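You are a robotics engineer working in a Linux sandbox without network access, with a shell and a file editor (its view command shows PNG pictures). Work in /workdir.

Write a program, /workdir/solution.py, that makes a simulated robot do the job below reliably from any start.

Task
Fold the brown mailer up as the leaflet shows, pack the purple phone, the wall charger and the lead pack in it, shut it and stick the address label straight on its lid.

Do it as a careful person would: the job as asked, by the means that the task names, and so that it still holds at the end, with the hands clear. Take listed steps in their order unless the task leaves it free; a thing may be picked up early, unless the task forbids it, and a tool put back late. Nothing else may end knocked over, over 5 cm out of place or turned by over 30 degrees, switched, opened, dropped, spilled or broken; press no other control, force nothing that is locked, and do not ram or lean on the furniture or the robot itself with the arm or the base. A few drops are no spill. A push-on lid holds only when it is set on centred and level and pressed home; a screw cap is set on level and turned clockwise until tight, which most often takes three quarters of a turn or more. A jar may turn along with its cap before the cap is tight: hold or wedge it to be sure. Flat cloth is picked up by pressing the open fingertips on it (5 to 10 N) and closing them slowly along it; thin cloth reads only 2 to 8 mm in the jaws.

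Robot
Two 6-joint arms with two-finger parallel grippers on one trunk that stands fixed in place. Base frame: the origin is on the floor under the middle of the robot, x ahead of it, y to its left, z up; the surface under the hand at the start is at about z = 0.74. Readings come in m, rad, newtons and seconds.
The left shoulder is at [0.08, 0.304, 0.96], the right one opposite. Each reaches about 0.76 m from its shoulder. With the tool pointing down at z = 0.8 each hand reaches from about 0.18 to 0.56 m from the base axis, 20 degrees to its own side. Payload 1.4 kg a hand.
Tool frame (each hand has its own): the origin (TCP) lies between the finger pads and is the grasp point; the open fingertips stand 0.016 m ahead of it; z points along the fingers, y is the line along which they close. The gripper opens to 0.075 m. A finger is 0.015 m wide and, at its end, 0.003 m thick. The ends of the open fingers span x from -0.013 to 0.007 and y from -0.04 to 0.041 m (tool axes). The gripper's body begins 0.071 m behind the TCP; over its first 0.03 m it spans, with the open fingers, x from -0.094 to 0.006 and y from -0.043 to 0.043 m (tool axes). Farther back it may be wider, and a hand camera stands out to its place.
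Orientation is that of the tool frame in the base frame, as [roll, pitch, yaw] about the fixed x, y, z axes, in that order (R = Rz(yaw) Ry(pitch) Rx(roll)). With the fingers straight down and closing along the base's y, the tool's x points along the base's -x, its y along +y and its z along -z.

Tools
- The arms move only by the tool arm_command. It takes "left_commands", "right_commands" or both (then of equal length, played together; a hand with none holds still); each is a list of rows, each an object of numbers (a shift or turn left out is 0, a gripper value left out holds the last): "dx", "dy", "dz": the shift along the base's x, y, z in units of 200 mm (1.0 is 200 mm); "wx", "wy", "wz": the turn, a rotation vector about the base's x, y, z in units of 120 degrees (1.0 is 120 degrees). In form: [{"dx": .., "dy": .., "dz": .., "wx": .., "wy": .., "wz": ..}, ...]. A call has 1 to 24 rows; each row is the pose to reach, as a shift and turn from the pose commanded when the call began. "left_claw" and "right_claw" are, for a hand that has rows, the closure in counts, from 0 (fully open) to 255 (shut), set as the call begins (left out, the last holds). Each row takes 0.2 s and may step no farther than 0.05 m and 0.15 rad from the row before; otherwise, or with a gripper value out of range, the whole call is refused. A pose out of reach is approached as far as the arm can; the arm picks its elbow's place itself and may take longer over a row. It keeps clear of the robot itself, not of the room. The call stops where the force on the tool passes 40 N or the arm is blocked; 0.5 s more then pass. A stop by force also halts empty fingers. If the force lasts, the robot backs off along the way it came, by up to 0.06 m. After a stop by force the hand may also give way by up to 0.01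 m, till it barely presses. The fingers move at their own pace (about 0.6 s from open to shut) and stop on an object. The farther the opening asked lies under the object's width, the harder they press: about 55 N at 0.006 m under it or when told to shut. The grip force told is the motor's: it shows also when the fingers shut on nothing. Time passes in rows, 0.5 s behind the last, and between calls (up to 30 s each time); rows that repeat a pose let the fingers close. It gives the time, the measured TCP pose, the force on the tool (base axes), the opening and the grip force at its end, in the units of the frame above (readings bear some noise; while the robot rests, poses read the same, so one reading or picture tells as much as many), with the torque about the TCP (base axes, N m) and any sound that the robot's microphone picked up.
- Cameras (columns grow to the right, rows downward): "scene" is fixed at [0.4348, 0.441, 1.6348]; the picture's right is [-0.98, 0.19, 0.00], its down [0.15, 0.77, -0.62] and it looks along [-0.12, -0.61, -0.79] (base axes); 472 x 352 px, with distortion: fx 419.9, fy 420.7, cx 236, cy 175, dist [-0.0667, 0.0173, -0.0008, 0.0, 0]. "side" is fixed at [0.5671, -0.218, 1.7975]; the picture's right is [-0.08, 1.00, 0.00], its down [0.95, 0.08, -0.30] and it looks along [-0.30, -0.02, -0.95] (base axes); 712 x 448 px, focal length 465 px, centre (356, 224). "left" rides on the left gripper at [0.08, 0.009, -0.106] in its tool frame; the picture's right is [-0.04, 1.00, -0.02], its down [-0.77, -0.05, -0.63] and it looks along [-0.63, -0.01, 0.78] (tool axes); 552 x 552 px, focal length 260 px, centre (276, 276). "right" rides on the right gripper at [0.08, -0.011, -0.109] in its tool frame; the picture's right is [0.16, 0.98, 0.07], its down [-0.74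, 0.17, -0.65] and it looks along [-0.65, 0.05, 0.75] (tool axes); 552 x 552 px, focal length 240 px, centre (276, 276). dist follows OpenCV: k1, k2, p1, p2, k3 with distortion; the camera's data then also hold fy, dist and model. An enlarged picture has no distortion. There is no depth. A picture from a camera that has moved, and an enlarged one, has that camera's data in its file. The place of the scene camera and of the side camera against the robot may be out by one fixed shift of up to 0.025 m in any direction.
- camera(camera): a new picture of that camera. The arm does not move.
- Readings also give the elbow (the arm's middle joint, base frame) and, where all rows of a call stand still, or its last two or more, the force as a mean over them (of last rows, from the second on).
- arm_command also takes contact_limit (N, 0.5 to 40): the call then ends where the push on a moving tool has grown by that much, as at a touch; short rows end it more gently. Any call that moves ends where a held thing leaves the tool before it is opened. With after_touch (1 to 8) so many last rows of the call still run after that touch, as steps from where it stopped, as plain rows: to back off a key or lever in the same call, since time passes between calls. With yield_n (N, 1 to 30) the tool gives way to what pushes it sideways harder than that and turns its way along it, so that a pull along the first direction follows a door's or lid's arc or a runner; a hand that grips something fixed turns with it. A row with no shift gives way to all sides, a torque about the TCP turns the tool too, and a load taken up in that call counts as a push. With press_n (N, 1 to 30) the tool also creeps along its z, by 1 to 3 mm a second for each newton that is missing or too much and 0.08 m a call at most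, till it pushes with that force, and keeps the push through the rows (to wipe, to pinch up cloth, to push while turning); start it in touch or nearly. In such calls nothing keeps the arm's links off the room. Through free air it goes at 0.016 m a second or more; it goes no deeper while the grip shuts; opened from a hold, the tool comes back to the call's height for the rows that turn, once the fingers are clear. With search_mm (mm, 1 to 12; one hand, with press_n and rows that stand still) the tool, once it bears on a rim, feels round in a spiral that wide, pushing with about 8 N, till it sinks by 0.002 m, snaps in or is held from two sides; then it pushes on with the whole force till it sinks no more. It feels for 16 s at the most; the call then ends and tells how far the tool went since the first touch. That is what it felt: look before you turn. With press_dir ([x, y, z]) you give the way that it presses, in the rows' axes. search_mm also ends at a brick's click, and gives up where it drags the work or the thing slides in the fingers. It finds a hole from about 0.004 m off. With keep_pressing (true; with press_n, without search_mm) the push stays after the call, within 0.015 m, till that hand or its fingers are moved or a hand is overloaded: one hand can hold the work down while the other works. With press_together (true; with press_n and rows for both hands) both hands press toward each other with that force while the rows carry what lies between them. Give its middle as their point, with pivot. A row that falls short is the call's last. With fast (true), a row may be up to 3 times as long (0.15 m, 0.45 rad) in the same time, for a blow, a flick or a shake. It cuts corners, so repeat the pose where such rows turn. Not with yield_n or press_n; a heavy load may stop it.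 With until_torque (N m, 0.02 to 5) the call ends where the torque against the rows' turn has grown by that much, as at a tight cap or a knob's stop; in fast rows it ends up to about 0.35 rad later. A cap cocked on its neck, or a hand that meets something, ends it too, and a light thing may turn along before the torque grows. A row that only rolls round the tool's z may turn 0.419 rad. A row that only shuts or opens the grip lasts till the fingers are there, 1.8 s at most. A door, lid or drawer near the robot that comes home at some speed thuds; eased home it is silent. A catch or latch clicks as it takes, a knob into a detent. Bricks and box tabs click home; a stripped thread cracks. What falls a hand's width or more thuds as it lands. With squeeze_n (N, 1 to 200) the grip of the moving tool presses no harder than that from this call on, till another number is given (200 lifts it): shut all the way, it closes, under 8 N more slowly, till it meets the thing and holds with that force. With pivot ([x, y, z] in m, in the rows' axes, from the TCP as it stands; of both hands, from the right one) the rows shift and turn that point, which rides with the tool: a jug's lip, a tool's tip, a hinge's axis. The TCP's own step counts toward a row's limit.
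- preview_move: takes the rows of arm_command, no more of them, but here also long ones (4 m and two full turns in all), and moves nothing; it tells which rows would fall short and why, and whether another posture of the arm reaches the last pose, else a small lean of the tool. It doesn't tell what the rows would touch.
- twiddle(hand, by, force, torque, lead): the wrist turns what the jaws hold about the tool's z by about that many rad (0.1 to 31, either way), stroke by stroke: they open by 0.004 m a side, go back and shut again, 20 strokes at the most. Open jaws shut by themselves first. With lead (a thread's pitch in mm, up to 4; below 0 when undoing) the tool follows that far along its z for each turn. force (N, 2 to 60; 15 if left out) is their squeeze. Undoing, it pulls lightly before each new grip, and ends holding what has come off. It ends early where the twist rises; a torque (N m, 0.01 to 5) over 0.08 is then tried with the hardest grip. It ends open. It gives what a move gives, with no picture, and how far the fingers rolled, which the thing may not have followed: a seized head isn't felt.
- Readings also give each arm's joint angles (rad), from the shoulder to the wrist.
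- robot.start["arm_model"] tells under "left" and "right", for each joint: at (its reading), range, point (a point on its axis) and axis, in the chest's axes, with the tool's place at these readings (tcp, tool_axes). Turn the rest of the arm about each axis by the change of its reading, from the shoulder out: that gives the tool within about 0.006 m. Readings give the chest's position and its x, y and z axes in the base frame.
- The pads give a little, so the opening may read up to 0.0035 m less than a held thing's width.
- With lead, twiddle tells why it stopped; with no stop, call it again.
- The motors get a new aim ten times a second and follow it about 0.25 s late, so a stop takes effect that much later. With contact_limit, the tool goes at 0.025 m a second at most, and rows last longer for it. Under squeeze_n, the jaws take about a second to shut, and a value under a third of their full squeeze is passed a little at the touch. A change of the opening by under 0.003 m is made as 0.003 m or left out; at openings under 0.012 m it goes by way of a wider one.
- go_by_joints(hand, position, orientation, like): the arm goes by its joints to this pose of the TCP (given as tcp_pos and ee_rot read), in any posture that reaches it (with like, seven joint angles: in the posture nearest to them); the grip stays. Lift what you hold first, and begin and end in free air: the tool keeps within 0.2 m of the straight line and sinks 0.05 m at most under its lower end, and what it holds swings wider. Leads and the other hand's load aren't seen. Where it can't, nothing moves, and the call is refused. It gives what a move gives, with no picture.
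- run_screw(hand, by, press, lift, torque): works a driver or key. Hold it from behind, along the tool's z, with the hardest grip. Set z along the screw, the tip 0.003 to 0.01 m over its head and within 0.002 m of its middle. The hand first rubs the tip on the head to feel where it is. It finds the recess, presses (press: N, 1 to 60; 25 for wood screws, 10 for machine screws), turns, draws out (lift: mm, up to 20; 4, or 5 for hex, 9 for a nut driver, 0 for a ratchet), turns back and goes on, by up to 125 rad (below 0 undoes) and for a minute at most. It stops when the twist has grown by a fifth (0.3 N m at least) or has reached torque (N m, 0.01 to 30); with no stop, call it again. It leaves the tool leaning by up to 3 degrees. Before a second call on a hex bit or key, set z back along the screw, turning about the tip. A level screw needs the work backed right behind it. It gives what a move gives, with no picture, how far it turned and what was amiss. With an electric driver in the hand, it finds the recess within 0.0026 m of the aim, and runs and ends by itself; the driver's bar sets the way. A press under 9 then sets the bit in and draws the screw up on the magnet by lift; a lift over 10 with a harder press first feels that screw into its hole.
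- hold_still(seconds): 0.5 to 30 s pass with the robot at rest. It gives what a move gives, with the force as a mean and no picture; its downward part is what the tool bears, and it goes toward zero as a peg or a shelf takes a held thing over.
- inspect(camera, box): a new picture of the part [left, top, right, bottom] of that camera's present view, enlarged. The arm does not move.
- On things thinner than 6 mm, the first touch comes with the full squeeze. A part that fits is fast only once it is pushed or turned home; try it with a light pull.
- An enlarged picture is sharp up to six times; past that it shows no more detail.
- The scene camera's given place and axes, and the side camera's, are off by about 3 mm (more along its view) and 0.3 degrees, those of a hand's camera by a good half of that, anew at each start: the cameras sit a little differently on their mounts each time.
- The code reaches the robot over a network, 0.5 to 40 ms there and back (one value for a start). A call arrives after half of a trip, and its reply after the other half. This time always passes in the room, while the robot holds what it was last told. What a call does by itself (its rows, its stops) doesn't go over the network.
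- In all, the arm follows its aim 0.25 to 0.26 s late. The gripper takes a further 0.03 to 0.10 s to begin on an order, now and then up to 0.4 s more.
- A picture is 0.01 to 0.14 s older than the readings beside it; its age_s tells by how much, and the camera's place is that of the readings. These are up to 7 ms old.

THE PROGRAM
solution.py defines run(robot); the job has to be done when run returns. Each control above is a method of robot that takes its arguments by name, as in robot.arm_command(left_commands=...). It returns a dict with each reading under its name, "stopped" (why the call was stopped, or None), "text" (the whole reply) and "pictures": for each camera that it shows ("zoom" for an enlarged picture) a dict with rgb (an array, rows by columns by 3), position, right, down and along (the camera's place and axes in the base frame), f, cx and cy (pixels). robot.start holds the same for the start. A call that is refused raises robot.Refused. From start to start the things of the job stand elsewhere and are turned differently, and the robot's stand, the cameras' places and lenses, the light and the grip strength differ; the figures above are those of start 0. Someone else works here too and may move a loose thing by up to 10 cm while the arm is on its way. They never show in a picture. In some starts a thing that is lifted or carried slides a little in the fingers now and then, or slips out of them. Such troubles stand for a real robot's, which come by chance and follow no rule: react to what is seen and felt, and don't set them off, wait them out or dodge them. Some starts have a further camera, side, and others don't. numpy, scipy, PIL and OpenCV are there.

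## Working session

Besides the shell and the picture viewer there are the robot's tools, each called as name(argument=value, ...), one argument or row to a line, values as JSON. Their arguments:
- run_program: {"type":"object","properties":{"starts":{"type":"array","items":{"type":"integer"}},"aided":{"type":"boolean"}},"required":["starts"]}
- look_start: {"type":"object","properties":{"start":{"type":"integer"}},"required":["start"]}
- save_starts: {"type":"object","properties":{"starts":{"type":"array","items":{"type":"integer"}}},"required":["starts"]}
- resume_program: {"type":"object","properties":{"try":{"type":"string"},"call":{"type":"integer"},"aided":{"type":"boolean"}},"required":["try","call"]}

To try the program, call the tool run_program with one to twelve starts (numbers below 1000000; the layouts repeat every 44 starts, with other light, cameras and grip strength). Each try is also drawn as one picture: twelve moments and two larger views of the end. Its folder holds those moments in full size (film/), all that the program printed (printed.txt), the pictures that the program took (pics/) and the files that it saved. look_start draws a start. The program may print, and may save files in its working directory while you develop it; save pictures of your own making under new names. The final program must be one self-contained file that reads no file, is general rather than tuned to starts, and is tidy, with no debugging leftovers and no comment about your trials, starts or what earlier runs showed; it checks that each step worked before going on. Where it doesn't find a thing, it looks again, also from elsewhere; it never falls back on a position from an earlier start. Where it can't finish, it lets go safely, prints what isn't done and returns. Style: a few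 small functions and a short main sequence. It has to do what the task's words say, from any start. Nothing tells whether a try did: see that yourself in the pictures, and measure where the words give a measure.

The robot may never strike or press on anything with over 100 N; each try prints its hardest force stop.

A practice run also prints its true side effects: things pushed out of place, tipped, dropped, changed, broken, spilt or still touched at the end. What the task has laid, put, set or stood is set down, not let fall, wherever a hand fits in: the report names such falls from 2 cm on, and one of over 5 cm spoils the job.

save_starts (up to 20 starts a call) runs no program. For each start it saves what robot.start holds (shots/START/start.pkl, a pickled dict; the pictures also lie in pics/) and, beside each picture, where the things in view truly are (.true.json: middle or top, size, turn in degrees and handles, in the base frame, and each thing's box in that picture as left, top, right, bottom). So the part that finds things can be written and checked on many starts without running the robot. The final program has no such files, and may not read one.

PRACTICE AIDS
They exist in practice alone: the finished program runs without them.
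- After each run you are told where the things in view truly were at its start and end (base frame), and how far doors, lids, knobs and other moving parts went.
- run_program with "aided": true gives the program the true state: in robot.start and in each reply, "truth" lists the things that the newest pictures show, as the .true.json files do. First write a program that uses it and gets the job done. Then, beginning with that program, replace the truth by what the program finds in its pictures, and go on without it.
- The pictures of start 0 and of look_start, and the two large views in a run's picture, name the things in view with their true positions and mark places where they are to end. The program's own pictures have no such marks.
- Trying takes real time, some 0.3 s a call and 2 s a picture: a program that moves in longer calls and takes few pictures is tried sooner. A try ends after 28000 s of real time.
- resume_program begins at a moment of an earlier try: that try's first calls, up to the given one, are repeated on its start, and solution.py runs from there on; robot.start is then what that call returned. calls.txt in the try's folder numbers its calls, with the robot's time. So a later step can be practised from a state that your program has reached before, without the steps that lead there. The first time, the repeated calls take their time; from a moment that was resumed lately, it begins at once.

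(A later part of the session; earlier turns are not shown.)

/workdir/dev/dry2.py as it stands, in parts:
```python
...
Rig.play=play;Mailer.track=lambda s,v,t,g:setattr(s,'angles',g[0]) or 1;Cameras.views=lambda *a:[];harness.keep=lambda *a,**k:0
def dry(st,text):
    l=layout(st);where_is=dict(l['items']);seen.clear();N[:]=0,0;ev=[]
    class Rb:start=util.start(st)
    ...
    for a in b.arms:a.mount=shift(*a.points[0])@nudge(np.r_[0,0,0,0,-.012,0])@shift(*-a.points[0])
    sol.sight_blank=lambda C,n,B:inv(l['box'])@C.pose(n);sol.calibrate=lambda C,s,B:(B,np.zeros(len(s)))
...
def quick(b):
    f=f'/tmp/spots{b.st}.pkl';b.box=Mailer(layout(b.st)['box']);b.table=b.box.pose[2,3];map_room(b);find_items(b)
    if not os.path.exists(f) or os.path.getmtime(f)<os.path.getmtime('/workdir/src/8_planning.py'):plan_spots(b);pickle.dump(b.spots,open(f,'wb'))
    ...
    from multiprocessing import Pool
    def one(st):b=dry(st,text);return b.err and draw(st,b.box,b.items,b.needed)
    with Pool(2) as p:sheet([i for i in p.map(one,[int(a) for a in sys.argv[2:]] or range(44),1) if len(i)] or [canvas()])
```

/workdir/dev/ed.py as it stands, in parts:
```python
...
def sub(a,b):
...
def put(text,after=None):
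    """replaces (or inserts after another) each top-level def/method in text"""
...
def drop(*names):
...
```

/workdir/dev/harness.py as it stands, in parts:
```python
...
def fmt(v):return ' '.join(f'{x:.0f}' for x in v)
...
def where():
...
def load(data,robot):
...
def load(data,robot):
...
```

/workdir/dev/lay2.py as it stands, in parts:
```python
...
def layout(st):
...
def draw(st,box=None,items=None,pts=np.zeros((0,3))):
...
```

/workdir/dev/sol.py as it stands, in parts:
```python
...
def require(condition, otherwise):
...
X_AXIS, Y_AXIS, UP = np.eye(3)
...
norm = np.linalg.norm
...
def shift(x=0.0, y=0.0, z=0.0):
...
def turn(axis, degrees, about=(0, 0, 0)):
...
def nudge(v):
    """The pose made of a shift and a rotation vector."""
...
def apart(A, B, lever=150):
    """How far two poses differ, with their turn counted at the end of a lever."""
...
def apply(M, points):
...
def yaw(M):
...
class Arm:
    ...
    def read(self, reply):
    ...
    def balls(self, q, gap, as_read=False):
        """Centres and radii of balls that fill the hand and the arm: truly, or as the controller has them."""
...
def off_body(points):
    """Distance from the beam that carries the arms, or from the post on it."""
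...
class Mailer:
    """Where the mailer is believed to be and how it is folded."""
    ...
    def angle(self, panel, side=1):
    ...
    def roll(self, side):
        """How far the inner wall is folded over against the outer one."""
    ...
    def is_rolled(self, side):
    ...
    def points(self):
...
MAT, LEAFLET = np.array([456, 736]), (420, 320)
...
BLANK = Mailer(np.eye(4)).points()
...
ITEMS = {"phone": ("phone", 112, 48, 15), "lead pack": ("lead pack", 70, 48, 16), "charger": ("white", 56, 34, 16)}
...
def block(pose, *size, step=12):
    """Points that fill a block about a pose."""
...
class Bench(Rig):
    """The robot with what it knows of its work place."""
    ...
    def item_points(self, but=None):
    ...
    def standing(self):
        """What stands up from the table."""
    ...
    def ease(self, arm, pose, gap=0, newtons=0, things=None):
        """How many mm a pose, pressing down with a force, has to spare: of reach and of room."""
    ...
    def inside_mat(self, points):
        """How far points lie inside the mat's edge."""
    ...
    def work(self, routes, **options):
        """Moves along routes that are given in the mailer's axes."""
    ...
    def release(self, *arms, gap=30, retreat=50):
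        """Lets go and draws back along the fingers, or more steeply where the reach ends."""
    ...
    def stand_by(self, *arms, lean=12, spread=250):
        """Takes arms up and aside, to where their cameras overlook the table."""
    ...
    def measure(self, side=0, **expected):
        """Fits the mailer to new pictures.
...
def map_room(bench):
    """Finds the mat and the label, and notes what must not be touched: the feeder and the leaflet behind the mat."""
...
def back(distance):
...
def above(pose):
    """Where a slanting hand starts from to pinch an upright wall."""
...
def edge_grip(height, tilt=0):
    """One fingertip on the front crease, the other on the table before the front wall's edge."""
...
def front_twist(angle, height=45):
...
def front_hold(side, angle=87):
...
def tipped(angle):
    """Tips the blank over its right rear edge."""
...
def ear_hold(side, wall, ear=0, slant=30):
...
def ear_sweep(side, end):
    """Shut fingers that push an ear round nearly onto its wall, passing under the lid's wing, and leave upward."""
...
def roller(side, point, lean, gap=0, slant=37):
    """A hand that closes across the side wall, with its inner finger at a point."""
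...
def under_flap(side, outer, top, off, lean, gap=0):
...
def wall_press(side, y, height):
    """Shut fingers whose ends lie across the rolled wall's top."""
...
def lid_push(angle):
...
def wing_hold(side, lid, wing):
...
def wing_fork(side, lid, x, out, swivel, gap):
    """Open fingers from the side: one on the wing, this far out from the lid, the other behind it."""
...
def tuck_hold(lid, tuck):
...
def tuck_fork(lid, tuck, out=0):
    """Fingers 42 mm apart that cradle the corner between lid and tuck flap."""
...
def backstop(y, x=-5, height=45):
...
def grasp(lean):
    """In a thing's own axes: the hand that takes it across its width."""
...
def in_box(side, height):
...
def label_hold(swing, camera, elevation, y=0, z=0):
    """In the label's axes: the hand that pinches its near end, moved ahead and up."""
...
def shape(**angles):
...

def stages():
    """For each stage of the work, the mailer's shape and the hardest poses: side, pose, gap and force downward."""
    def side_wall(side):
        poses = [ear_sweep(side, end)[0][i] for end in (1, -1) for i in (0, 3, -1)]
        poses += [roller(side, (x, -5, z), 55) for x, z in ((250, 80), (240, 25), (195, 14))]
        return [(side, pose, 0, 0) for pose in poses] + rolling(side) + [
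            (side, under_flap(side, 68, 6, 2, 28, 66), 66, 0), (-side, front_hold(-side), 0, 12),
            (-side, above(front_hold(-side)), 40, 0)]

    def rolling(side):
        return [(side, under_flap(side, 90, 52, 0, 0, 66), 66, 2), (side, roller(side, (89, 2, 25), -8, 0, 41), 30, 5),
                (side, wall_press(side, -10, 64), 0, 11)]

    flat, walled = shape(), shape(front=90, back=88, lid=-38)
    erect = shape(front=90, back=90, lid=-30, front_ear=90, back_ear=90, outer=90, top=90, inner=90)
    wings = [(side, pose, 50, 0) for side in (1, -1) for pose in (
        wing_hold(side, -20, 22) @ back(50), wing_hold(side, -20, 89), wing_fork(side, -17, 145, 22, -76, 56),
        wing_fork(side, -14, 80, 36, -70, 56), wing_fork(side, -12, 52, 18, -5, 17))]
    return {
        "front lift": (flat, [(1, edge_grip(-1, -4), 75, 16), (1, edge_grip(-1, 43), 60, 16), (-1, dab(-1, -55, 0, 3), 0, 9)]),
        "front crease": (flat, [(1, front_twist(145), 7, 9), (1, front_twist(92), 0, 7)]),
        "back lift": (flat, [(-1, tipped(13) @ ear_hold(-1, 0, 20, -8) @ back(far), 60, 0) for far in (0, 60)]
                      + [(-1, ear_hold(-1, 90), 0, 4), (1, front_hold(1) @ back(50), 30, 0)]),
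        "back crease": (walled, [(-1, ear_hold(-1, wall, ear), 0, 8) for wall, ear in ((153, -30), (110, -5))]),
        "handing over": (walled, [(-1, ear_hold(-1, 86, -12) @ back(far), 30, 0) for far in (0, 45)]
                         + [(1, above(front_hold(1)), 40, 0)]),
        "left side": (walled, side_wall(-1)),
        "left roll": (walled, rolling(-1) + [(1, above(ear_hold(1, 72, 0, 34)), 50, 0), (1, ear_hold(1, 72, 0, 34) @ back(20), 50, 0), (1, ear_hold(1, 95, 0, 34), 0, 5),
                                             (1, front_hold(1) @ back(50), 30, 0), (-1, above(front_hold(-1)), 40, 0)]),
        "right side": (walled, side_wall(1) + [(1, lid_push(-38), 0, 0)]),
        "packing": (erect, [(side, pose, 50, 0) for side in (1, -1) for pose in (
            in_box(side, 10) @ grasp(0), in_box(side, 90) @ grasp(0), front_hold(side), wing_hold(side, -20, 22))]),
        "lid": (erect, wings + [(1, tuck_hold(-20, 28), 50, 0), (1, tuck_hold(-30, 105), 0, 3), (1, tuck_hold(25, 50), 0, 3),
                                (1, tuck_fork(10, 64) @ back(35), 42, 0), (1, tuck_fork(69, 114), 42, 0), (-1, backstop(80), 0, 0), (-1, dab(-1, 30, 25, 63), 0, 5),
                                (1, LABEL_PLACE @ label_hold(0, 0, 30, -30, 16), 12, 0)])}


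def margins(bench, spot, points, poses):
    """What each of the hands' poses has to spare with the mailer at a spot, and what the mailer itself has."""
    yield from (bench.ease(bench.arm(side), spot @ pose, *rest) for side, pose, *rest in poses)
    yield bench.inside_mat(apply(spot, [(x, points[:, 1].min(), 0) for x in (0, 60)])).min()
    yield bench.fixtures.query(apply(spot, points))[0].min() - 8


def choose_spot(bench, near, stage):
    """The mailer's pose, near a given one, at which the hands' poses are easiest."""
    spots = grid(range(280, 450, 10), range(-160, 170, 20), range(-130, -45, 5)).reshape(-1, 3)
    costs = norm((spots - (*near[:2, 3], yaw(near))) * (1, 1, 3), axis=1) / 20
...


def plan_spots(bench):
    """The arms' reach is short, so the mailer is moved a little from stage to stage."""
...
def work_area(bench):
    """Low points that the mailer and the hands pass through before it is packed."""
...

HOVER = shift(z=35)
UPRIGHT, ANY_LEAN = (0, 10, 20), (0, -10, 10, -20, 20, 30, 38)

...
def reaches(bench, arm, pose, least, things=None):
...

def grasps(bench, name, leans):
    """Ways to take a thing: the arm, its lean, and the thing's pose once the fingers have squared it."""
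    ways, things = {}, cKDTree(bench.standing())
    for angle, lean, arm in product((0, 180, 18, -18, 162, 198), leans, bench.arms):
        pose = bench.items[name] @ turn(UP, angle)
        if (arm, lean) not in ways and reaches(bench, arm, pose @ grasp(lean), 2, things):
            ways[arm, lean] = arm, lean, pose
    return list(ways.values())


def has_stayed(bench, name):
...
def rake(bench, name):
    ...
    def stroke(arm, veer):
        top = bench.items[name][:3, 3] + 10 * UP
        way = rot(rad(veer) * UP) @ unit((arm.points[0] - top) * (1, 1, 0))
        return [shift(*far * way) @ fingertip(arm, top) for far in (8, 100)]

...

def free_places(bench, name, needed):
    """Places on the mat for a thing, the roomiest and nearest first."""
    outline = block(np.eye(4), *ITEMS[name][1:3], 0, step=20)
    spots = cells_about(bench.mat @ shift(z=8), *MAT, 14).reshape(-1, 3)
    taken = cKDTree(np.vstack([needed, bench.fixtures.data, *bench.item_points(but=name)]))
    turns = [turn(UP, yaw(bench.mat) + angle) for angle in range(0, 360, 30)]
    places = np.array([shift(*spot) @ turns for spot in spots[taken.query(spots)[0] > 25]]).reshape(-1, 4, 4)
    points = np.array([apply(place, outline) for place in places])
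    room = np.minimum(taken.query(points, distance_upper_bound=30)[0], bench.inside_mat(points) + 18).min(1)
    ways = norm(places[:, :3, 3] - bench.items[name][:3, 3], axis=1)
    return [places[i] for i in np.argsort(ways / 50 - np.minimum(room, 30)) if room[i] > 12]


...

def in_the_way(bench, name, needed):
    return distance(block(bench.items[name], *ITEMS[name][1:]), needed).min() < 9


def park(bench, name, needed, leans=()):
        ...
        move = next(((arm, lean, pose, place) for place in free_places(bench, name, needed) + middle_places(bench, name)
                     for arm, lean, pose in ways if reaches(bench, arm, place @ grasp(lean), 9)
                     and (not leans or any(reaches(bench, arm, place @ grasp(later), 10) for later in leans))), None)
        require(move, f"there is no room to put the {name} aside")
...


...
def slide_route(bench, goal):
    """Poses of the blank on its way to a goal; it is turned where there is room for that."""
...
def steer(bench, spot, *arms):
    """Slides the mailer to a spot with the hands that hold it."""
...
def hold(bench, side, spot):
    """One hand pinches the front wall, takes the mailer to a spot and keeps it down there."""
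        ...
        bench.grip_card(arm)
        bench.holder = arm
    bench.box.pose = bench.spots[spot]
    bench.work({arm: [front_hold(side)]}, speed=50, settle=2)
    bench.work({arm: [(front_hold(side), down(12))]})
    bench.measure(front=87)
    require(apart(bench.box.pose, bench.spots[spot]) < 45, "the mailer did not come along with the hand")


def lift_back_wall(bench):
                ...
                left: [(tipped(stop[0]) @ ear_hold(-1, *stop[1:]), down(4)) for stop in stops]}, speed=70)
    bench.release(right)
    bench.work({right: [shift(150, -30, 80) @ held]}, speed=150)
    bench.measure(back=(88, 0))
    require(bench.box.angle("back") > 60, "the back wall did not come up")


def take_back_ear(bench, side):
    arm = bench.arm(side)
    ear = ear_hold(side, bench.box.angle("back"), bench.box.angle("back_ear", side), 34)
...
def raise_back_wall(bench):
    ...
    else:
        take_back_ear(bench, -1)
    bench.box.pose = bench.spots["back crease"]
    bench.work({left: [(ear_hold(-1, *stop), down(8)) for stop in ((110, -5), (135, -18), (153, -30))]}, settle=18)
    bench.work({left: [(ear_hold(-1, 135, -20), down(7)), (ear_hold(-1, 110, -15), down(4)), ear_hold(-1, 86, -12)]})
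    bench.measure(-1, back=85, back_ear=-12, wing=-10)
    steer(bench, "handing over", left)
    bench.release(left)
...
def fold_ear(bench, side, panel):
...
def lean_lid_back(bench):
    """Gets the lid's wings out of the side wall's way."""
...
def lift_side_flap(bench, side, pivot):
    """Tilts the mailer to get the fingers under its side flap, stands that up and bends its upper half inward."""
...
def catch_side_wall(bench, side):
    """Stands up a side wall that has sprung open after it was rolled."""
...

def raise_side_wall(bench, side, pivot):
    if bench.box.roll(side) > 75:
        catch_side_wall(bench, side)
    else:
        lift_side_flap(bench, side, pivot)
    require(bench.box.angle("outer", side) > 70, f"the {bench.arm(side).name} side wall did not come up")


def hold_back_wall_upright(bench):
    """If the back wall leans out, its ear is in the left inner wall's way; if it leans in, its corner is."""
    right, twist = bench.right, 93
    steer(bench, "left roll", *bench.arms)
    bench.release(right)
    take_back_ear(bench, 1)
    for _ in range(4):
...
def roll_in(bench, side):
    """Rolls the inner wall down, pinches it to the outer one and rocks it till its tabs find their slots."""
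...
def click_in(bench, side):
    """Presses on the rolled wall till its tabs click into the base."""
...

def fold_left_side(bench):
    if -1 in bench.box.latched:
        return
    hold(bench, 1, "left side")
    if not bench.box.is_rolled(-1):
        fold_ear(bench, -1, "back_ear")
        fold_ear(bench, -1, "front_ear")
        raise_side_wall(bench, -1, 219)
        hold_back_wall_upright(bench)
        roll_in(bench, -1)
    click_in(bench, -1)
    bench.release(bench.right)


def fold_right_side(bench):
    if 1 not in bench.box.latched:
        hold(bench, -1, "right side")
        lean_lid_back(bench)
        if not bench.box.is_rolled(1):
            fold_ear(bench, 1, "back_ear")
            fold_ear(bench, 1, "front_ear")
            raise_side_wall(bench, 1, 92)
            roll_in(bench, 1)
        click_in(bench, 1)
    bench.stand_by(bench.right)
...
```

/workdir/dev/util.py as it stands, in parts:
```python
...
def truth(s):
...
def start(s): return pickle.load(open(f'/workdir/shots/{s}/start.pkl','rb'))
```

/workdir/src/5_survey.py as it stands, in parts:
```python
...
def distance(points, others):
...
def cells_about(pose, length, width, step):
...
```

```bash
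cd /workdir && cat > dev/spots.py <<'E'
from lay2 import *
import sol,time
FEET=pickle.load(open("/workdir/dev/feet.pkl","rb"))
def bench_of(st):
    class Rb:start=util.start(st)
    b=Bench(Rb());l=layout(st);b.box=Mailer(l['box']);b.table=l['box'][2,3];b.overview=lambda **k:[]
    for a in b.arms:a.mount=shift(*a.points[0])@nudge(np.r_[0,0,0,0,-.012,0])@shift(*-a.points[0])
    sol.find_leaflet=lambda *a:np.vstack([block(FEET[st%44]@turn(Y_AXIS,15)@shift(z=160),0,420,320),block(FEET[st%44]@shift(55),110,450,0)])
    sol.find_mat=lambda *a:(1,l['mat']);sol.find_label=lambda *a:(2,l['label']);map_room(b);b.items=l['items'];return b
def one(st):
    S=stages();b=bench_of(st);t=time.time();plan_spots(b);o=''
    for n,B in b.spots.items():
        P,H=S[n];e=list(margins(b,B,P,H))
        i=np.argmin(e);o+=f"|{B[0,3]/10:.0f},{B[1,3]/10:.0f},{-yaw(B):.0f}"+(f" {min(e):.0f}@{i if i<len(H) else 'mf'[i-len(H)]}" if min(e)<6 else '')
    return f'{st} {time.time()-t:.0f}s {o}'
if __name__=='__main__':
    from multiprocessing import Pool
    with Pool(2) as p:print('\n'.join(p.map(one,list(map(int,sys.argv[1:])) or range(44),1)))
E
./py dev/spots.py
```

```text
0 0s |38,0,90|38,0,95|38,0,90|38,0,85|38,0,85|38,0,85|38,0,90|38,0,90|38,0,90|39,0,90
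1 4s |35,0,80|35,0,95|35,0,90|37,0,85|38,0,85|38,0,85|36,2,100|37,10,90|37,4,90|38,2,90
2 0s |38,0,90|37,0,95|38,0,90|38,0,85|38,0,85|38,0,85|38,0,85|38,0,85|38,0,85|38,0,85
3 1s |39,2,80|35,-2,95|35,-2,95|35,-2,90|37,0,90|38,0,90|38,0,90|38,0,90|38,0,90|39,0,90
4 1s |38,0,90|38,0,95|38,0,90|38,0,85|38,0,85|38,0,85|37,0,95|38,4,90|38,2,90|38,0,90
5 13s |31,-4,65|30,0,90|30,0,90|34,0,85|36,0,85|37,0,90|36,0,95|35,6,85|37,4,85|39,2,90
6 0s |38,0,90|38,0,95|38,0,90|38,0,85|38,0,85|38,0,85|38,0,85|38,0,90|38,0,90|40,0,90
7 0s |40,0,90|41,0,100|41,0,95|39,0,85|39,0,85|39,0,85|39,0,85|39,0,90|39,0,90|39,0,90
8 12s |38,4,95|38,4,100|38,4,95|33,2,85|35,0,90|36,0,95|35,10,105|34,16,85 2@7|35,6,85|38,4,85
9 1s |39,0,90|39,0,100|39,0,95|39,0,85|39,0,85|39,0,85|38,4,90|37,4,90|38,2,90|40,2,90
10 22s |33,6,70|33,6,90|33,6,90|36,6,75|36,6,80|36,6,90|39,14,85|37,16,65 -4@7|36,6,75|39,2,85
11 4s |41,0,95|41,0,100|41,0,95|38,0,85|38,0,85|38,0,85|36,2,105|37,12,90|37,4,90|39,2,90
12 2s |35,2,75|34,2,90|34,2,90|36,0,85|37,0,85|38,0,85|38,0,85|38,0,85|38,0,85|38,0,85
13 1s |34,0,75|34,2,90|34,2,90|36,0,85|37,0,85|38,0,85|38,0,85|40,2,85|39,2,85|39,2,85
14 0s |38,0,90|38,0,95|38,0,90|38,0,85|38,0,85|38,0,85|38,0,85|38,0,85|38,0,85|40,0,90
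15 7s |37,2,90|38,2,95|38,2,95|38,2,80|38,2,85|38,2,85|37,8,80|38,16,85|35,6,85|40,2,85
16 4s |40,-2,80|42,-4,110|41,-6,80|40,-2,85|39,0,85|39,0,85|39,0,90|38,0,90|38,0,90|40,0,90
17 3s |38,-2,85|39,4,115|38,-2,85|38,-2,85|38,-2,85|38,-2,85|38,-2,85|38,-2,85|38,-2,85|40,-2,90
18 13s |33,14,70|29,8,80|29,4,85|33,2,85|36,0,85|37,0,90|38,0,90|38,0,90|38,0,90|40,0,90
19 9s |36,4,85|35,8,90|36,4,85|35,2,80|36,2,85|37,2,90|35,2,110|35,-6,90|36,-2,90|37,0,95
20 0s |38,0,90|38,0,95|38,0,90|38,0,85|38,0,85|38,0,85|38,0,85|38,0,85|38,0,85|40,0,90
21 18s |32,12,65|29,8,80|28,4,85|33,2,85|36,0,85|37,0,90|36,2,110|39,14,90|37,4,90|40,2,90
22 1s |42,0,90|43,2,105|42,0,95|39,0,85|39,0,85|39,0,85|39,0,85|38,0,90|38,0,90|39,0,90
23 3s |42,0,85|44,6,105|43,2,90|39,0,85|39,0,85|39,0,85|39,0,85|39,0,85|39,0,85|40,0,90
24 7s |37,0,85|39,0,125|37,0,85|38,0,85|38,0,85|38,0,85|38,0,85|37,2,85|38,2,85|39,2,85
25 16s |33,4,65|32,4,85|33,4,85|36,4,80|37,4,85|38,4,85|39,10,85|38,16,70|36,6,75|40,2,85
26 1s |38,0,90|37,0,95|38,0,90|38,0,85|38,0,85|38,0,85|38,2,90|38,2,90|38,0,90|40,0,90
27 2s |36,2,80|32,2,85|35,2,80|37,0,85|38,0,85|38,0,85|38,0,85|37,6,90|38,2,90|40,2,90
28 4s |43,-4,95|44,-6,130|43,-4,95|41,-2,85|40,-2,85|39,0,85|39,0,85|39,0,85|39,0,85|39,0,90
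29 0s |41,0,90|41,0,100|41,0,95|39,0,85|39,0,85|39,0,85|39,0,85|39,0,90|39,0,90|40,0,90
30 43s |33,12,70|33,10,90|33,10,90|42,12,60|43,8,55|41,14,80|44,16,90 5@5|40,12,95 -12@0|37,4,90|37,4,90
31 19s |32,12,65|30,-6,85|30,-6,85|34,-2,85|36,0,85|37,0,90|38,0,90|40,4,75|39,2,80|39,0,85
32 5s |39,0,90|39,2,100|39,2,95|39,0,85|39,0,85|39,0,85|35,0,100|35,12,85|35,6,85|40,2,85
33 10s |35,-6,70|37,-6,115|35,-6,70|37,-2,80|38,0,85|38,0,85|38,2,85|38,2,90|38,0,90|39,0,90
34 10s |36,0,90|35,2,90|36,0,90|35,0,85|36,0,90|36,0,90|34,4,110|35,16,85|35,6,85|39,4,90
35 1s |42,0,85|43,0,105|43,0,90|39,0,85|39,0,85|39,0,85|39,0,85|39,0,90|39,0,90|40,0,95
36 5s |36,-2,85|38,2,125|36,-2,85|37,0,85|38,0,85|38,0,85|37,0,95|36,4,90|37,2,90|39,2,90
37 1s |43,-2,90|44,-2,105|43,-2,90|41,-2,85|40,-2,85|39,0,85|39,0,85|38,0,90|38,0,90|39,0,90
38 1s |43,0,90|43,2,105|43,2,90|39,0,85|39,0,85|39,0,85|39,0,85|38,0,95|38,0,90|38,0,90
39 15s |34,4,75|34,4,90|34,4,90|37,4,80|39,4,85|39,4,95|39,8,85|37,16,70|35,6,80|38,4,85
40 0s |40,0,90|40,0,100|40,0,95|39,0,85|39,0,85|39,0,85|39,0,85|39,0,85|39,0,85|39,0,90
41 1s |40,2,90|40,4,100|40,2,90|39,0,85|39,0,85|39,0,85|37,0,95|38,0,95|38,0,90|38,0,90
42 6s |36,2,85|36,4,95|36,4,90|37,2,80|38,2,85|38,2,85|39,4,85|39,12,70|38,4,75|38,2,85
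43 1s |39,0,90|40,0,100|39,0,95|39,0,85|39,0,85|39,0,85|39,0,85|39,4,95|39,2,90|40,2,90
```

```bash
cd /workdir && cat py; cat > /tmp/a.py <<'E'
from harness import *
d=pickle.load(open('/workdir/runs/102_start107/state.pkl','rb'))
for k,v in d.items():
    if v[0]=='trouble':
        b=pickle.loads(v[4]);a=b.left;print(v[1],'q',a.q.round(2).tolist(),'pose',a.pose[:3,3],a.pose[:3,:3].round(2).tolist())
        c,r=a.balls(a.q,75,True);m=off_body(c)-r;i=m.argsort()[:4];print(i,m[i],c[i].tolist(),r[i])
        m=norm(c[:-10,:2]-a.points[0][:2],axis=1)-r[:-10];i=m.argsort()[:3];print(i,m[i],c[i].tolist());break
for k,v in d.items():
    if v[0]=='plan_spots':
        b=pickle.loads(v[4]);P=b.items['phone'];print(P[:3,3],yaw(P),b.table)
        for a,lean,pose in grasps(b,'phone',ANY_LEAN):print(a.name,lean,round(yaw(pose)),[round(b.ease(a,h@pose@grasp(lean),75)) for h in(HOVER,np.eye(4))])
E
./py /tmp/a.py; grep -h "robot's body" runs/*/log.txt | wc -l
```

```text
#!/bin/bash
# usage: ./py <<E ... E   (python with dev on the path)
OMP_NUM_THREADS=1 OPENBLAS_NUM_THREADS=1 PYTHONPATH=$PYTHONPATH:/workdir/dev python3 "${@:--}"
75 q [-0.1, 0.14, 2.6, 0.6, 1.22, -2.0] pose [247.3 294.7 763.6] [[0.3, 0.95, -0.1], [0.89, -0.31, -0.32], [-0.34, 0.01, -0.94]]
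[19 18 15 17] [26.9 33.7 40.3 40.9] [[182.4336013559878, 257.64247492819254, 855.9358301789734], [189.67878358915289, 281.49706344502295, 845.5692520983854], [193.34212551617497, 286.3213287493504, 814.9537921116535], [196.92396582231797, 305.3516519618534, 835.2026740177973]] [11. 11.  8. 11.]
[19 18 17] [118.6 120.1 126.1] [[182.4336013559878, 257.64247492819254, 855.9358301789734], [189.67878358915289, 281.49706344502295, 845.5692520983854], [196.92396582231797, 305.3516519618534, 835.2026740177973]]
[246.8 294.2 748.8] 71.99999999992819 740.839251048269
left 20 72 [13, 7]
left 0 -108 [23, 23]
left -10 -108 [28, 27]
left 10 -108 [19, 18]
left -20 -108 [32, 31]
left 30 -108 [11, 11]
left 38 -108 [9, 8]
right 38 -108 [8, 8]
68
```

```bash
cd /workdir && cat > dev/scene.py <<'E'
from harness import *
def state(run,name,nth=0):
    return pickle.loads([v for v in pickle.load(open(glob.glob(f'/workdir/runs/{run}*/state.pkl')[0],'rb')).values() if v[0]==name][nth][4])
def plot(b,pts=(),dots=(),K=.6):
    im=np.full((int(800*K),int(1200*K),3),255,np.uint8);px=lambda p:np.int32(np.c_[(560-p[:,1])*K,(880-p[:,0])*K]*16)
    rect=lambda P,a,c:apply(P,np.array([(-1,-1,0),(1,-1,0),(1,1,0),(-1,1,0)])*(a/2,c/2,0))
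    poly=lambda p,c:cv2.fillPoly(im,[px(p)],c,cv2.LINE_AA,4)
    dot=lambda P,c,r=24:[cv2.circle(im,tuple(p),r,c,-1,8,4) for p in px(np.reshape(P,(-1,3)))]
    poly(rect(b.mat,*MAT),(215,235,215));poly(rect(np.eye(4),290,880),(200,200,200));dot(pts,(170,200,255));dot(b.box.points(),(60,120,170));dot(b.fixtures.data,(60,60,60))
    for n,P in b.items.items():poly(rect(P,*ITEMS[n][1:3]),{'phone':(200,0,160),'lead pack':(255,100,0),'charger':(0,0,255)}[n])
    dot(dots,(0,160,0),30)
    for y in(300,-300):cv2.circle(im,tuple(px(np.array([[60,y]]))[0]),int(520*K*16),(0,0,0),1,cv2.LINE_AA,4)
    return im
E
cat > /tmp/a.py <<'E'
from scene import *
b=state('102_start88','trouble')
goal, later = b.spots["front lift"], work_area(b)
route = slide_route(b, goal);needed = np.vstack([later] + [apply(pose, BLANK[::3]) for pose in route])
F=free_places(b,'lead pack',needed);print(len(F))
cv2.imwrite('/tmp/m.png',plot(b,needed,[p[:3,3] for p in F]))
E
./py /tmp/a.py
```

```text
2040
```

View /tmp/m.png

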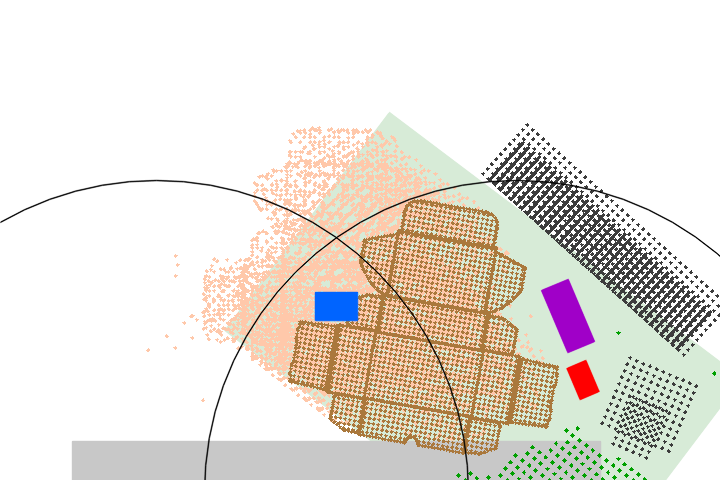

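```bash
cd /workdir && cat dev/ed.py; ./show block distance; grep -n "^ITEMS" -A3 src/5_survey.py; ./py - <<'E'
from ed import *
put('''def room_at(bench, arm, pose, things=None):
    return min(bench.ease(arm, rise @ pose, 75, 0, things) for rise in (HOVER, np.eye(4)))
''','azimuth')
drop('reaches')
put('''def grasps(bench, name, leans):
    """The roomier ways to take a thing: the arm, its lean, and the thing's pose once the fingers have squared it."""
    ways, things = [], cKDTree(bench.standing())
    for lean, arm in product(leans, bench.arms):
        poses = [(bench.items[name] @ turn(UP, angle + skew), abs(skew)) for skew, angle in product((0, 18, -18), (0, 180))]
        rooms = np.array([room_at(bench, arm, pose @ grasp(lean), things) for pose, _ in poses])
        merits = np.where(rooms > 2, np.minimum(rooms, AMPLE) - [skew / 4 for _, skew in poses], -np.inf)
        ways.append((merits.max(), arm, lean, poses[merits.argmax()][0]))
    return [way for merit, *way in ways if merit > max(other[0] for other in ways) - 5]
''')
put('''def footprints(name, places):
    """Points that fill a thing's outline at each of some places, seen from above."""
    outline = block(np.eye(4), *ITEMS[name][1:3], 0, step=16)
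    return np.array([apply(place, outline) for place in places]).reshape(-1, *outline.shape) * LEVEL
''','rake')
put('''def free_places(bench, name, needed):
    """Places on the mat for a thing, first those that are clear all round and yet waste little room."""
    spots = cells_about(bench.mat @ shift(z=8), *MAT, 14).reshape(-1, 3)
    taken = cKDTree(LEVEL * np.vstack([needed, bench.fixtures.data, *bench.item_points(but=name)]))
    turns = [turn(UP, yaw(bench.mat) + angle) for angle in range(0, 360, 30)]
    places = np.array([shift(*spot) @ turns for spot in spots[taken.query(spots * LEVEL)[0] > 25]]).reshape(-1, 4, 4)
    points = footprints(name, places)
    room = np.minimum(taken.query(points, distance_upper_bound=60)[0], np.minimum(bench.inside_mat(points) + 18, 60))
    ways = norm(places[:, :3, 3] - bench.items[name][:3, 3], axis=1)
    costs = ways / 50 + room.mean(1) / 3 - np.minimum(room.min(1), 22)
    return [places[i] for i in costs.argsort() if room[i].min() > 13]
''')
put('''def in_the_way(bench, name, needed):
    return distance(footprints(name, [bench.items[name]]), needed * LEVEL).min() < 8
''')
sub('''                     for arm, lean, pose in ways if reaches(bench, arm, place @ grasp(lean), 9)
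                     and (not leans or any(reaches(bench, arm, place @ grasp(later), 10) for later in leans))), None)''',
'''                     for arm, lean, pose in ways if room_at(bench, arm, place @ grasp(lean)) > 11
                     and any(room_at(bench, arm, place @ grasp(later)) > 11 for later in leans or [lean])), None)''')
sub("HOVER = shift(z=35)\n","HOVER, LEVEL = shift(z=35), np.array([1, 1, 0])\n")
sub("(arm.points[0] - top) * (1, 1, 0)","(arm.points[0] - top) * LEVEL")
sub('''        "back crease": (walled, [(-1, ear_hold(-1, wall, ear), 0, 8) for wall, ear in ((153, -30), (110, -5))]),
        "handing over": (walled, [(-1, ear_hold(-1, 86, -12) @ back(far), 30, 0) for far in (0, 45)]
                         + [(1, above(front_hold(1)), 40, 0)]),
''','''        "back crease": (walled, [(-1, ear_hold(-1, wall, ear), 0, 8) for wall, ear in ((153, -30), (110, -5))]
                        + [(-1, ear_hold(-1, 86, -12) @ back(far), 30, 0) for far in (0, 45)]
                        + [(1, pose, 40, 0) for pose in (above(front_hold(1)), front_hold(1) @ back(50), front_hold(1))]),
''')
sub("yield bench.fixtures.query(apply(spot, points))[0].min() - 8","yield 2 * (bench.fixtures.query(apply(spot, points))[0].min() - 15)")
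sub('''    bench.release(right)
    bench.work({right: [shift(150, -30, 80) @ held]}, speed=150)
    bench.measure(back=(88, 0))
    require(bench.box.angle("back") > 60, "the back wall did not come up")
''','''    bench.measure(back=(88, 0))
    require(bench.box.angle("back") > 60, "the back wall did not come up")
    steer(bench, "back crease", left, right)
    bench.release(right)
    bench.stand_by(right)
''')
sub('''        take_back_ear(bench, -1)
    bench.box.pose = bench.spots["back crease"]
''','''        take_back_ear(bench, -1)
        steer(bench, "back crease", left)
''')
sub('steer(bench, "handing over", left)','steer(bench, "back crease", left)')
E
./build; ./py dev/spots.py 8 10 19 30 25 39 21 34 15
```

```text
import glob
def sub(a,b):
    hits=[f for f in glob.glob('/workdir/src/*.py') if a in open(f).read()]
    assert len(hits)==1 and open(hits[0]).read().count(a)==1,(len(hits),a[:70])
    s=open(hits[0]).read();open(hits[0],'w').write(s.replace(a,b))
def put(text,after=None):
    """replaces (or inserts after another) each top-level def/method in text"""
    import re
    text=text.strip('\n')+'\n';ind=re.match(' *',text).group()
    for t in re.split(r'\n+(?=%sdef )'%ind,text):
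        name=re.match(r' *def (\w+)',t).group(1);t=t.rstrip('\n')+'\n'
        for n in(name,after):
            pat=re.compile(r'^%sdef %s\(.*\n(?:\n*%s .*\n)+'%(ind,n,ind),re.M)
            hits=[f for f in glob.glob('/workdir/src/*.py') if pat.search(open(f).read())]
            if hits:break
        assert len(hits)==1,(name,hits)
        s=open(hits[0]).read();assert len(pat.findall(s))==1,name
        open(hits[0],'w').write(pat.sub(lambda m:t if n==name else m.group()+('\n' if ind else '\n\n')+t,s));after=name
def drop(*names):
    import re
    for n in names:
        pat=re.compile(r'^( *)def %s\(.*\n(?:\n*\1 .*\n)+\n*'%n,re.M)
        f,=[f for f in glob.glob('/workdir/src/*.py') if pat.search(open(f).read())];s=open(f).read();open(f,'w').write(pat.sub('',s,1))
def block(pose, *size, step=12):
    """Points that fill a block about a pose."""
    return apply(pose, grid(*(np.linspace(-s / 2, s / 2, int(np.ceil(s / step)) + 1) for s in size)).reshape(-1, 3))

def distance(points, others):
    return cKDTree(others).query(points)[0]

7:ITEMS = {"phone": ("phone", 112, 48, 15), "lead pack": ("lead pack", 70, 48, 16), "charger": ("white", 56, 34, 16)}
8-LABEL_HEIGHT, LABEL_PLACE = 75, shift(30, 0, 64)
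9-# How far an arm's joint offsets, its mount (shift, tilt) and its camera's seat may be from what is read.
10-ARM_ERRORS = np.r_[0.02, 0.008, 0.008, [0.03] * 3, [7] * 3, 0.006, 0.008, [2.5] * 3, [0.002] * 3]
8 13s |38,4,95|38,4,100|38,4,95|33,2,85|36,0,95|35,10,105|34,16,85 2@7|35,6,85|38,4,85
10 25s |33,6,70|33,6,90|33,6,90|36,10,70|36,6,90|39,14,85|37,16,65 -4@7|36,6,75|39,2,85
19 10s |36,4,85|35,8,90|36,4,85|35,2,80|37,2,90|35,2,110|36,-2,95 -1@0|37,0,95|37,0,95
30 46s |33,12,70|33,10,90|33,10,90|44,10,55|41,14,80|44,16,90 5@5|40,12,95 -12@0|37,4,90|37,4,90
25 16s |33,4,65|32,4,85|33,4,85|35,4,80|38,4,85|39,10,85|38,16,70|36,6,75|40,2,85
39 16s |35,6,80|34,4,90|34,4,90|37,8,70|38,6,85|39,8,85|37,16,70|35,6,80|38,4,85
21 20s |31,6,65 2@0|28,4,80|28,2,85|33,2,85|36,2,90|36,2,110|39,14,90|37,4,90|40,2,90
34 11s |36,2,85|35,2,90|36,0,90|35,0,85|36,0,90|34,4,110|35,16,85|35,6,85|39,4,90
15 8s |37,2,90|38,2,95|38,2,95|36,2,80|38,2,85|37,8,80|38,16,85|35,6,85|40,2,85
```

```bash
cd /workdir && ./py - <<'E'
from ed import *
put('''def stages():
    """For each stage of the work, the mailer's shape and the hardest poses: side, pose, gap and force downward."""
    def holding(side):
        return [(side, front_hold(side), 0, 12), (side, above(front_hold(side)), 40, 0)]

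    def ears(side):
        return [(side, ear_sweep(side, end)[0][i], 0, 0) for end in (1, -1) for i in (0, 3, -1)] + holding(-side)

    def rolling(side):
        return [(side, under_flap(side, 90, 52, 0, 0, 66), 66, 2), (side, roller(side, (89, 2, 25), -8, 0, 41), 30, 5),
                (side, wall_press(side, -10, 64), 0, 11)]

    def flap(side):
        poses = [(side, roller(side, (x, -5, z), 55), 0, 0) for x, z in ((250, 80), (240, 25), (195, 14))]
        return poses + [(side, under_flap(side, 68, 6, 2, 28, 66), 66, 0)] + rolling(side) + holding(-side)[:1]

    def packing(side):
        poses = in_box(side, 10) @ grasp(0), in_box(side, 90) @ grasp(0), front_hold(side), wing_hold(side, -20, 22)
        return [(side, pose, 50, 0) for pose in poses]

    def wing(side):
        return [(side, pose, 50, 0) for pose in (
            wing_hold(side, -20, 22) @ back(50), wing_hold(side, -20, 89), wing_fork(side, -17, 145, 22, -76, 56),
            wing_fork(side, -14, 80, 36, -70, 56), wing_fork(side, -12, 52, 18, -5, 17))]

    flat, walled = shape(), shape(front=90, back=88, lid=-38)
    erect = shape(front=90, back=90, lid=-30, front_ear=90, back_ear=90, outer=90, top=90, inner=90)
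    leaving = 1, front_hold(1) @ back(50), 30, 0
    return {
        "front lift": (flat, [(1, edge_grip(-1, -4), 75, 16), (1, edge_grip(-1, 43), 60, 16),
                              (-1, dab(-1, -55, 0, 3), 0, 9)]),
        "front crease": (flat, [(1, front_twist(145), 7, 9), (1, front_twist(92), 0, 7)]),
        "back lift": (flat, [*((-1, tipped(13) @ ear_hold(-1, 0, 20, -8) @ back(far), 60, 0) for far in (0, 60)),
                             (-1, ear_hold(-1, 90), 0, 4), leaving]),
        "back crease": (walled, [*((-1, ear_hold(-1, 86, -12) @ back(far), 30, 0) for far in (0, 45)), *holding(1),
                                 (-1, ear_hold(-1, 153, -30), 0, 8), (-1, ear_hold(-1, 110, -5), 0, 8), leaving]),
        "left ears": (walled, ears(-1)),
        "left flap": (walled, flap(-1)),
        "left roll": (walled, [*rolling(-1), (1, above(ear_hold(1, 72, 0, 34)), 50, 0), leaving, holding(-1)[1],
                               (1, ear_hold(1, 72, 0, 34) @ back(20), 50, 0), (1, ear_hold(1, 95, 0, 34), 0, 5)]),
        "right ears": (walled, ears(1) + [(1, lid_push(-38), 0, 0)]),
        "right flap": (walled, flap(1)),
        "packing": (erect, packing(1) + packing(-1)),
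        "lid": (erect, [*wing(1), *wing(-1), (1, tuck_hold(-20, 28), 50, 0), (1, tuck_hold(-30, 105), 0, 3),
                        (1, tuck_hold(25, 50), 0, 3), (1, tuck_fork(10, 64) @ back(35), 42, 0),
                        (1, tuck_fork(69, 114), 42, 0), (-1, backstop(80), 0, 0), (-1, dab(-1, 30, 25, 63), 0, 5),
                        (1, LABEL_PLACE @ label_hold(0, 0, 30, -30, 16), 12, 0)])}
''')
sub("range(280, 450, 10), range(-160, 170, 20)","range(280, 470, 10), range(-120, 230, 20)")
put('''def raise_side_wall(bench, side, pivot):
    name = bench.arm(side).name
    hold(bench, -side, name + " ears")
    if side > 0:
        lean_lid_back(bench)
    fold_ear(bench, side, "back_ear")
    fold_ear(bench, side, "front_ear")
    hold(bench, -side, name + " flap")
    if bench.box.roll(side) > 75:
        catch_side_wall(bench, side)
    else:
        lift_side_flap(bench, side, pivot)
    require(bench.box.angle("outer", side) > 70, f"the {name} side wall did not come up")
''')
put('''def fold_left_side(bench):
    if -1 in bench.box.latched:
        return
    if bench.box.is_rolled(-1):
        hold(bench, 1, "left flap")
    else:
        raise_side_wall(bench, -1, 219)
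        hold_back_wall_upright(bench)
        roll_in(bench, -1)
    click_in(bench, -1)
    bench.release(bench.right)


def fold_right_side(bench):
    if 1 in bench.box.latched:
        return
    if bench.box.is_rolled(1):
        hold(bench, -1, "right flap")
    else:
        raise_side_wall(bench, 1, 92)
        roll_in(bench, 1)
    click_in(bench, 1)
    bench.stand_by(bench.right)
''')
sub('''        bench.holder = arm
    bench.box.pose = bench.spots[spot]
''','''        bench.holder = arm
    elif apart(bench.box.pose, bench.spots[spot]) < 20:
        return
    bench.box.pose = bench.spots[spot]
''')
E
./build; ./py dev/spots.py 8 10 19 30 25 39 21 34 15 1 4
```

```text
8 10s |38,4,95|38,4,100|38,4,95|33,2,85|35,2,90|37,2,95|35,10,105|38,14,80|36,18,90|35,6,85|38,4,85
10 28s |33,6,70|33,6,90|33,6,90|36,10,70|36,6,80|36,6,90|39,14,85|40,12,85|33,20,75|33,8,75|39,4,85
19 4s |36,4,85|35,8,90|36,4,85|35,2,80|36,2,85|37,2,90|35,2,110|35,-2,100|38,2,95|38,2,90|38,2,90
30 53s |33,12,70|33,10,90|33,10,90|44,10,55|41,14,75|37,12,90|39,20,85|41,16,85|36,16,95 -6@1|34,6,90|37,4,90
25 12s |33,4,65|32,4,85|33,4,85|35,4,80|37,4,85|38,4,85|39,10,85|39,10,85|39,16,65|36,6,75|40,2,85
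39 11s |35,6,80|34,4,90|34,4,90|37,8,70|38,6,80|38,6,85|39,8,85|39,10,90|41,14,60|36,6,70|38,4,85
21 21s |31,6,65 2@0|28,4,80|28,2,85|33,0,85|36,0,85|37,0,90|36,2,110|34,8,90|37,14,90|37,4,90|40,2,90
34 6s |36,2,85|35,2,90|36,2,90|35,0,85|36,0,90|36,0,90|34,4,110|40,12,80|38,2,95|38,2,90|39,2,90
15 5s |37,2,90|38,2,95|38,2,95|36,2,80|37,2,85|38,2,85|37,8,80|38,8,85|38,16,85|35,6,85|40,2,85
1 3s |35,0,80|35,0,95|35,0,90|37,0,85|38,0,85|38,0,85|36,2,100|37,6,75|37,4,90|38,2,90|38,2,90
4 1s |39,0,90|38,0,95|38,0,90|38,0,85|38,0,85|38,0,85|37,0,95|35,2,90|37,2,90|38,2,90|38,2,90
```

```bash
cd /workdir && cat > /tmp/a.py <<'E'
from spots import *
b=bench_of(30);P,H=stages()['right flap']
for sp in [(360,160,-95),(360,180,-95),(360,200,-95),(340,180,-95),(340,200,-90),(330,160,-95),(330,140,-100),(340,160,-105),(380,200,-85)]:
    print(sp,np.round(list(margins(b,shift(*sp[:2],b.table)@turn(UP,sp[2]),P,H))).astype(int))
E
./py /tmp/a.py
```

```text
(360, 160, -95) [  4  -6  -3  21  18  15  29  37 115 110]
(360, 180, -95) [  4  -7   7  21  18  15  12  14 119 145]
(360, 200, -95) [  4   1   7  22  18  15  -5  -7 124 180]
(340, 180, -95) [-16 -25 -13   5  -2  -5  21   9 100 165]
(340, 200, -90) [  9 -10   7  17   4   2   6  12 108 185]
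(330, 160, -95) [-25 -41 -29  -2 -12 -15  43  32  86 141]
(330, 140, -100) [ -22 -100  -55   -9  -17  -20   58   29   78  123]
(340, 160, -105) [-21 -83 -27  -9 -11 -13  33 -18  90 166]
(380, 200, -85) [ 12 -12  -8  69  52  48 -12  53 151 139]
```

```bash
cd /workdir && ./py - <<'E'
from ed import *
sub("elif apart(bench.box.pose, bench.spots[spot]) < 20:","elif apart(bench.box.pose, bench.spots[spot]) < 12:")
E
./build; python3 - <<'E'
s=open('/workdir/dev/dry2.py').read()
s=s.replace("l=layout(st);where_is=dict(l['items']);","l=layout(st%44);where_is=shuffled(l['items'],st);").replace("class Rb:start=util.start(st)","class Rb:start=util.start(st%44)").replace("f=f'/tmp/spots{b.st}.pkl';b.box=Mailer(layout(b.st)['box'])","f=f'/tmp/spots{b.st%44}.pkl';b.box=Mailer(layout(b.st%44)['box'])").replace("draw(st,b.box","draw(st%44,b.box")
s=s.replace("def dry(st,text):","""def shuffled(items,st):
    if st<44:return dict(items)
    r=np.random.default_rng(st);return {n:shift(*r.normal(0,5,2))@P@turn(UP,r.normal(0,10)) for n,P in items.items()}
def dry(st,text):""")
open('/workdir/dev/dry2.py','w').write(s)
E
./py - <<'E'
import util
for a in (0,2,5,11):
  for s in (a,a+44):
    T=util.truth(s);print(s,[(n[:6],[round(x*1e3) for x in T[n]['centre'][:2]],T[n]['yaw']) for n in ('purple phone','lead pack','wall charger') if n in T])
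E
time ./py dev/dry2.py "quick;bring_blank" | sort -n | tr '\n' '|'
```

```text
0 [('purple', [326, 41], -117.0), ('lead p', [619, -162], 68.0), ('wall c', [565, -19], 119.0)]
44 [('purple', [326, 41], -117.0), ('lead p', [619, -162], 68.0), ('wall c', [565, -19], 119.0)]
2 [('purple', [589, -12], -70.0), ('lead p', [618, 102], 90.0), ('wall c', [444, 86], -133.0)]
46 [('purple', [589, -12], -70.0), ('lead p', [618, 102], 90.0), ('wall c', [444, 86], -133.0)]
5 [('purple', [413, 185], 92.0), ('lead p', [310, 298], 178.0), ('wall c', [442, 327], -63.0)]
49 [('purple', [413, 185], 92.0), ('lead p', [310, 298], 178.0), ('wall c', [442, 327], -63.0)]
11 [('purple', [565, 162], -110.0), ('lead p', [562, 265], -141.0), ('wall c', [393, 300], -59.0)]
55 [('purple', [565, 163], -110.0), ('lead p', [562, 266], -141.0), ('wall c', [393, 301], -59.0)]
0 RLRRLLLLLLL  !the lead pack could not be put aside @park14|1 s  |2 RRLsss HANDS slide_alon15 6 |3 RRLRs  |4 Ls  |5 LLs  |6 LLLs  |7 LLrrLs  |8 Ls  |9 LLs  |10 LLs  |11 LLs  |12 RRLRs BEAMr carry15 14 |13 LRLs  |14 LLRs  |15 LLs  |16 Ls  |17 LLRs  |18 LRLRLRs  !the hands cannot slide the blank @slide_along12|19 LLs  |20 LLs  |21 LRLLs  |22 Ls  |23 RRrLRs  |24 LLLs  |25 LRLss  |26 LRLs  |27 RLRs  |28 RLRs  |29 LLLs  |30 LLs  |31 RLRLRs  !the hands cannot slide the blank @slide_along12|32 LLLs  |33 LLs  |34 LLLs  |35 LLs  |36 LLs  |37 LLLs  |38 LLs  |39 LLs  |40 LrLRs  |41 LLs  |42 LLLs  |43 LLs  |
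real	4m11.593s
user	8m15.699s
sys	0m0.568s
```

```bash
cd /workdir && cat > /tmp/a.py <<'E'
from dry2 import *
import scene
ims=[]
for st in (0,18,31):
    b=dry(st,'quick;bring_blank');print({k:harness.fmt([*v[:2,3],yaw(v)]) for k,v in list(b.spots.items())[:1]},harness.fmt([*b.box.pose[:2,3],yaw(b.box.pose)]),[np.round(list(margins(b,p,*stages()['front lift']))) for p in (b.box.pose,b.spots['front lift'])])
    ims.append(scene.plot(b,b.needed,K=.45))
cv2.imwrite('/tmp/m.png',np.hstack(ims))
E
./py /tmp/a.py
```

```text
0 RLRRLLLLLLL  !the lead pack could not be put aside @park14
{'front lift': '390 0 -90'} 249 -142 -99 [array([-45.,  18.,  61.,  34.,  57.]), array([ 42.,  97., 124.,  77., 167.])]
18 LRLRLRs  !the hands cannot slide the blank @slide_along12
{'front lift': '340 200 -80'} 318 182 -80 [array([-5., 48., 87., 54., 10.]), array([ 15.,  19., 109.,  75.,  30.])]
31 RLRLRs  !the hands cannot slide the blank @slide_along12
{'front lift': '340 200 -80'} 256 119 -93 [array([-51.,   5.,  65., -47.,  75.]), array([ 13.,  19., 109.,  33.,  18.])]
```

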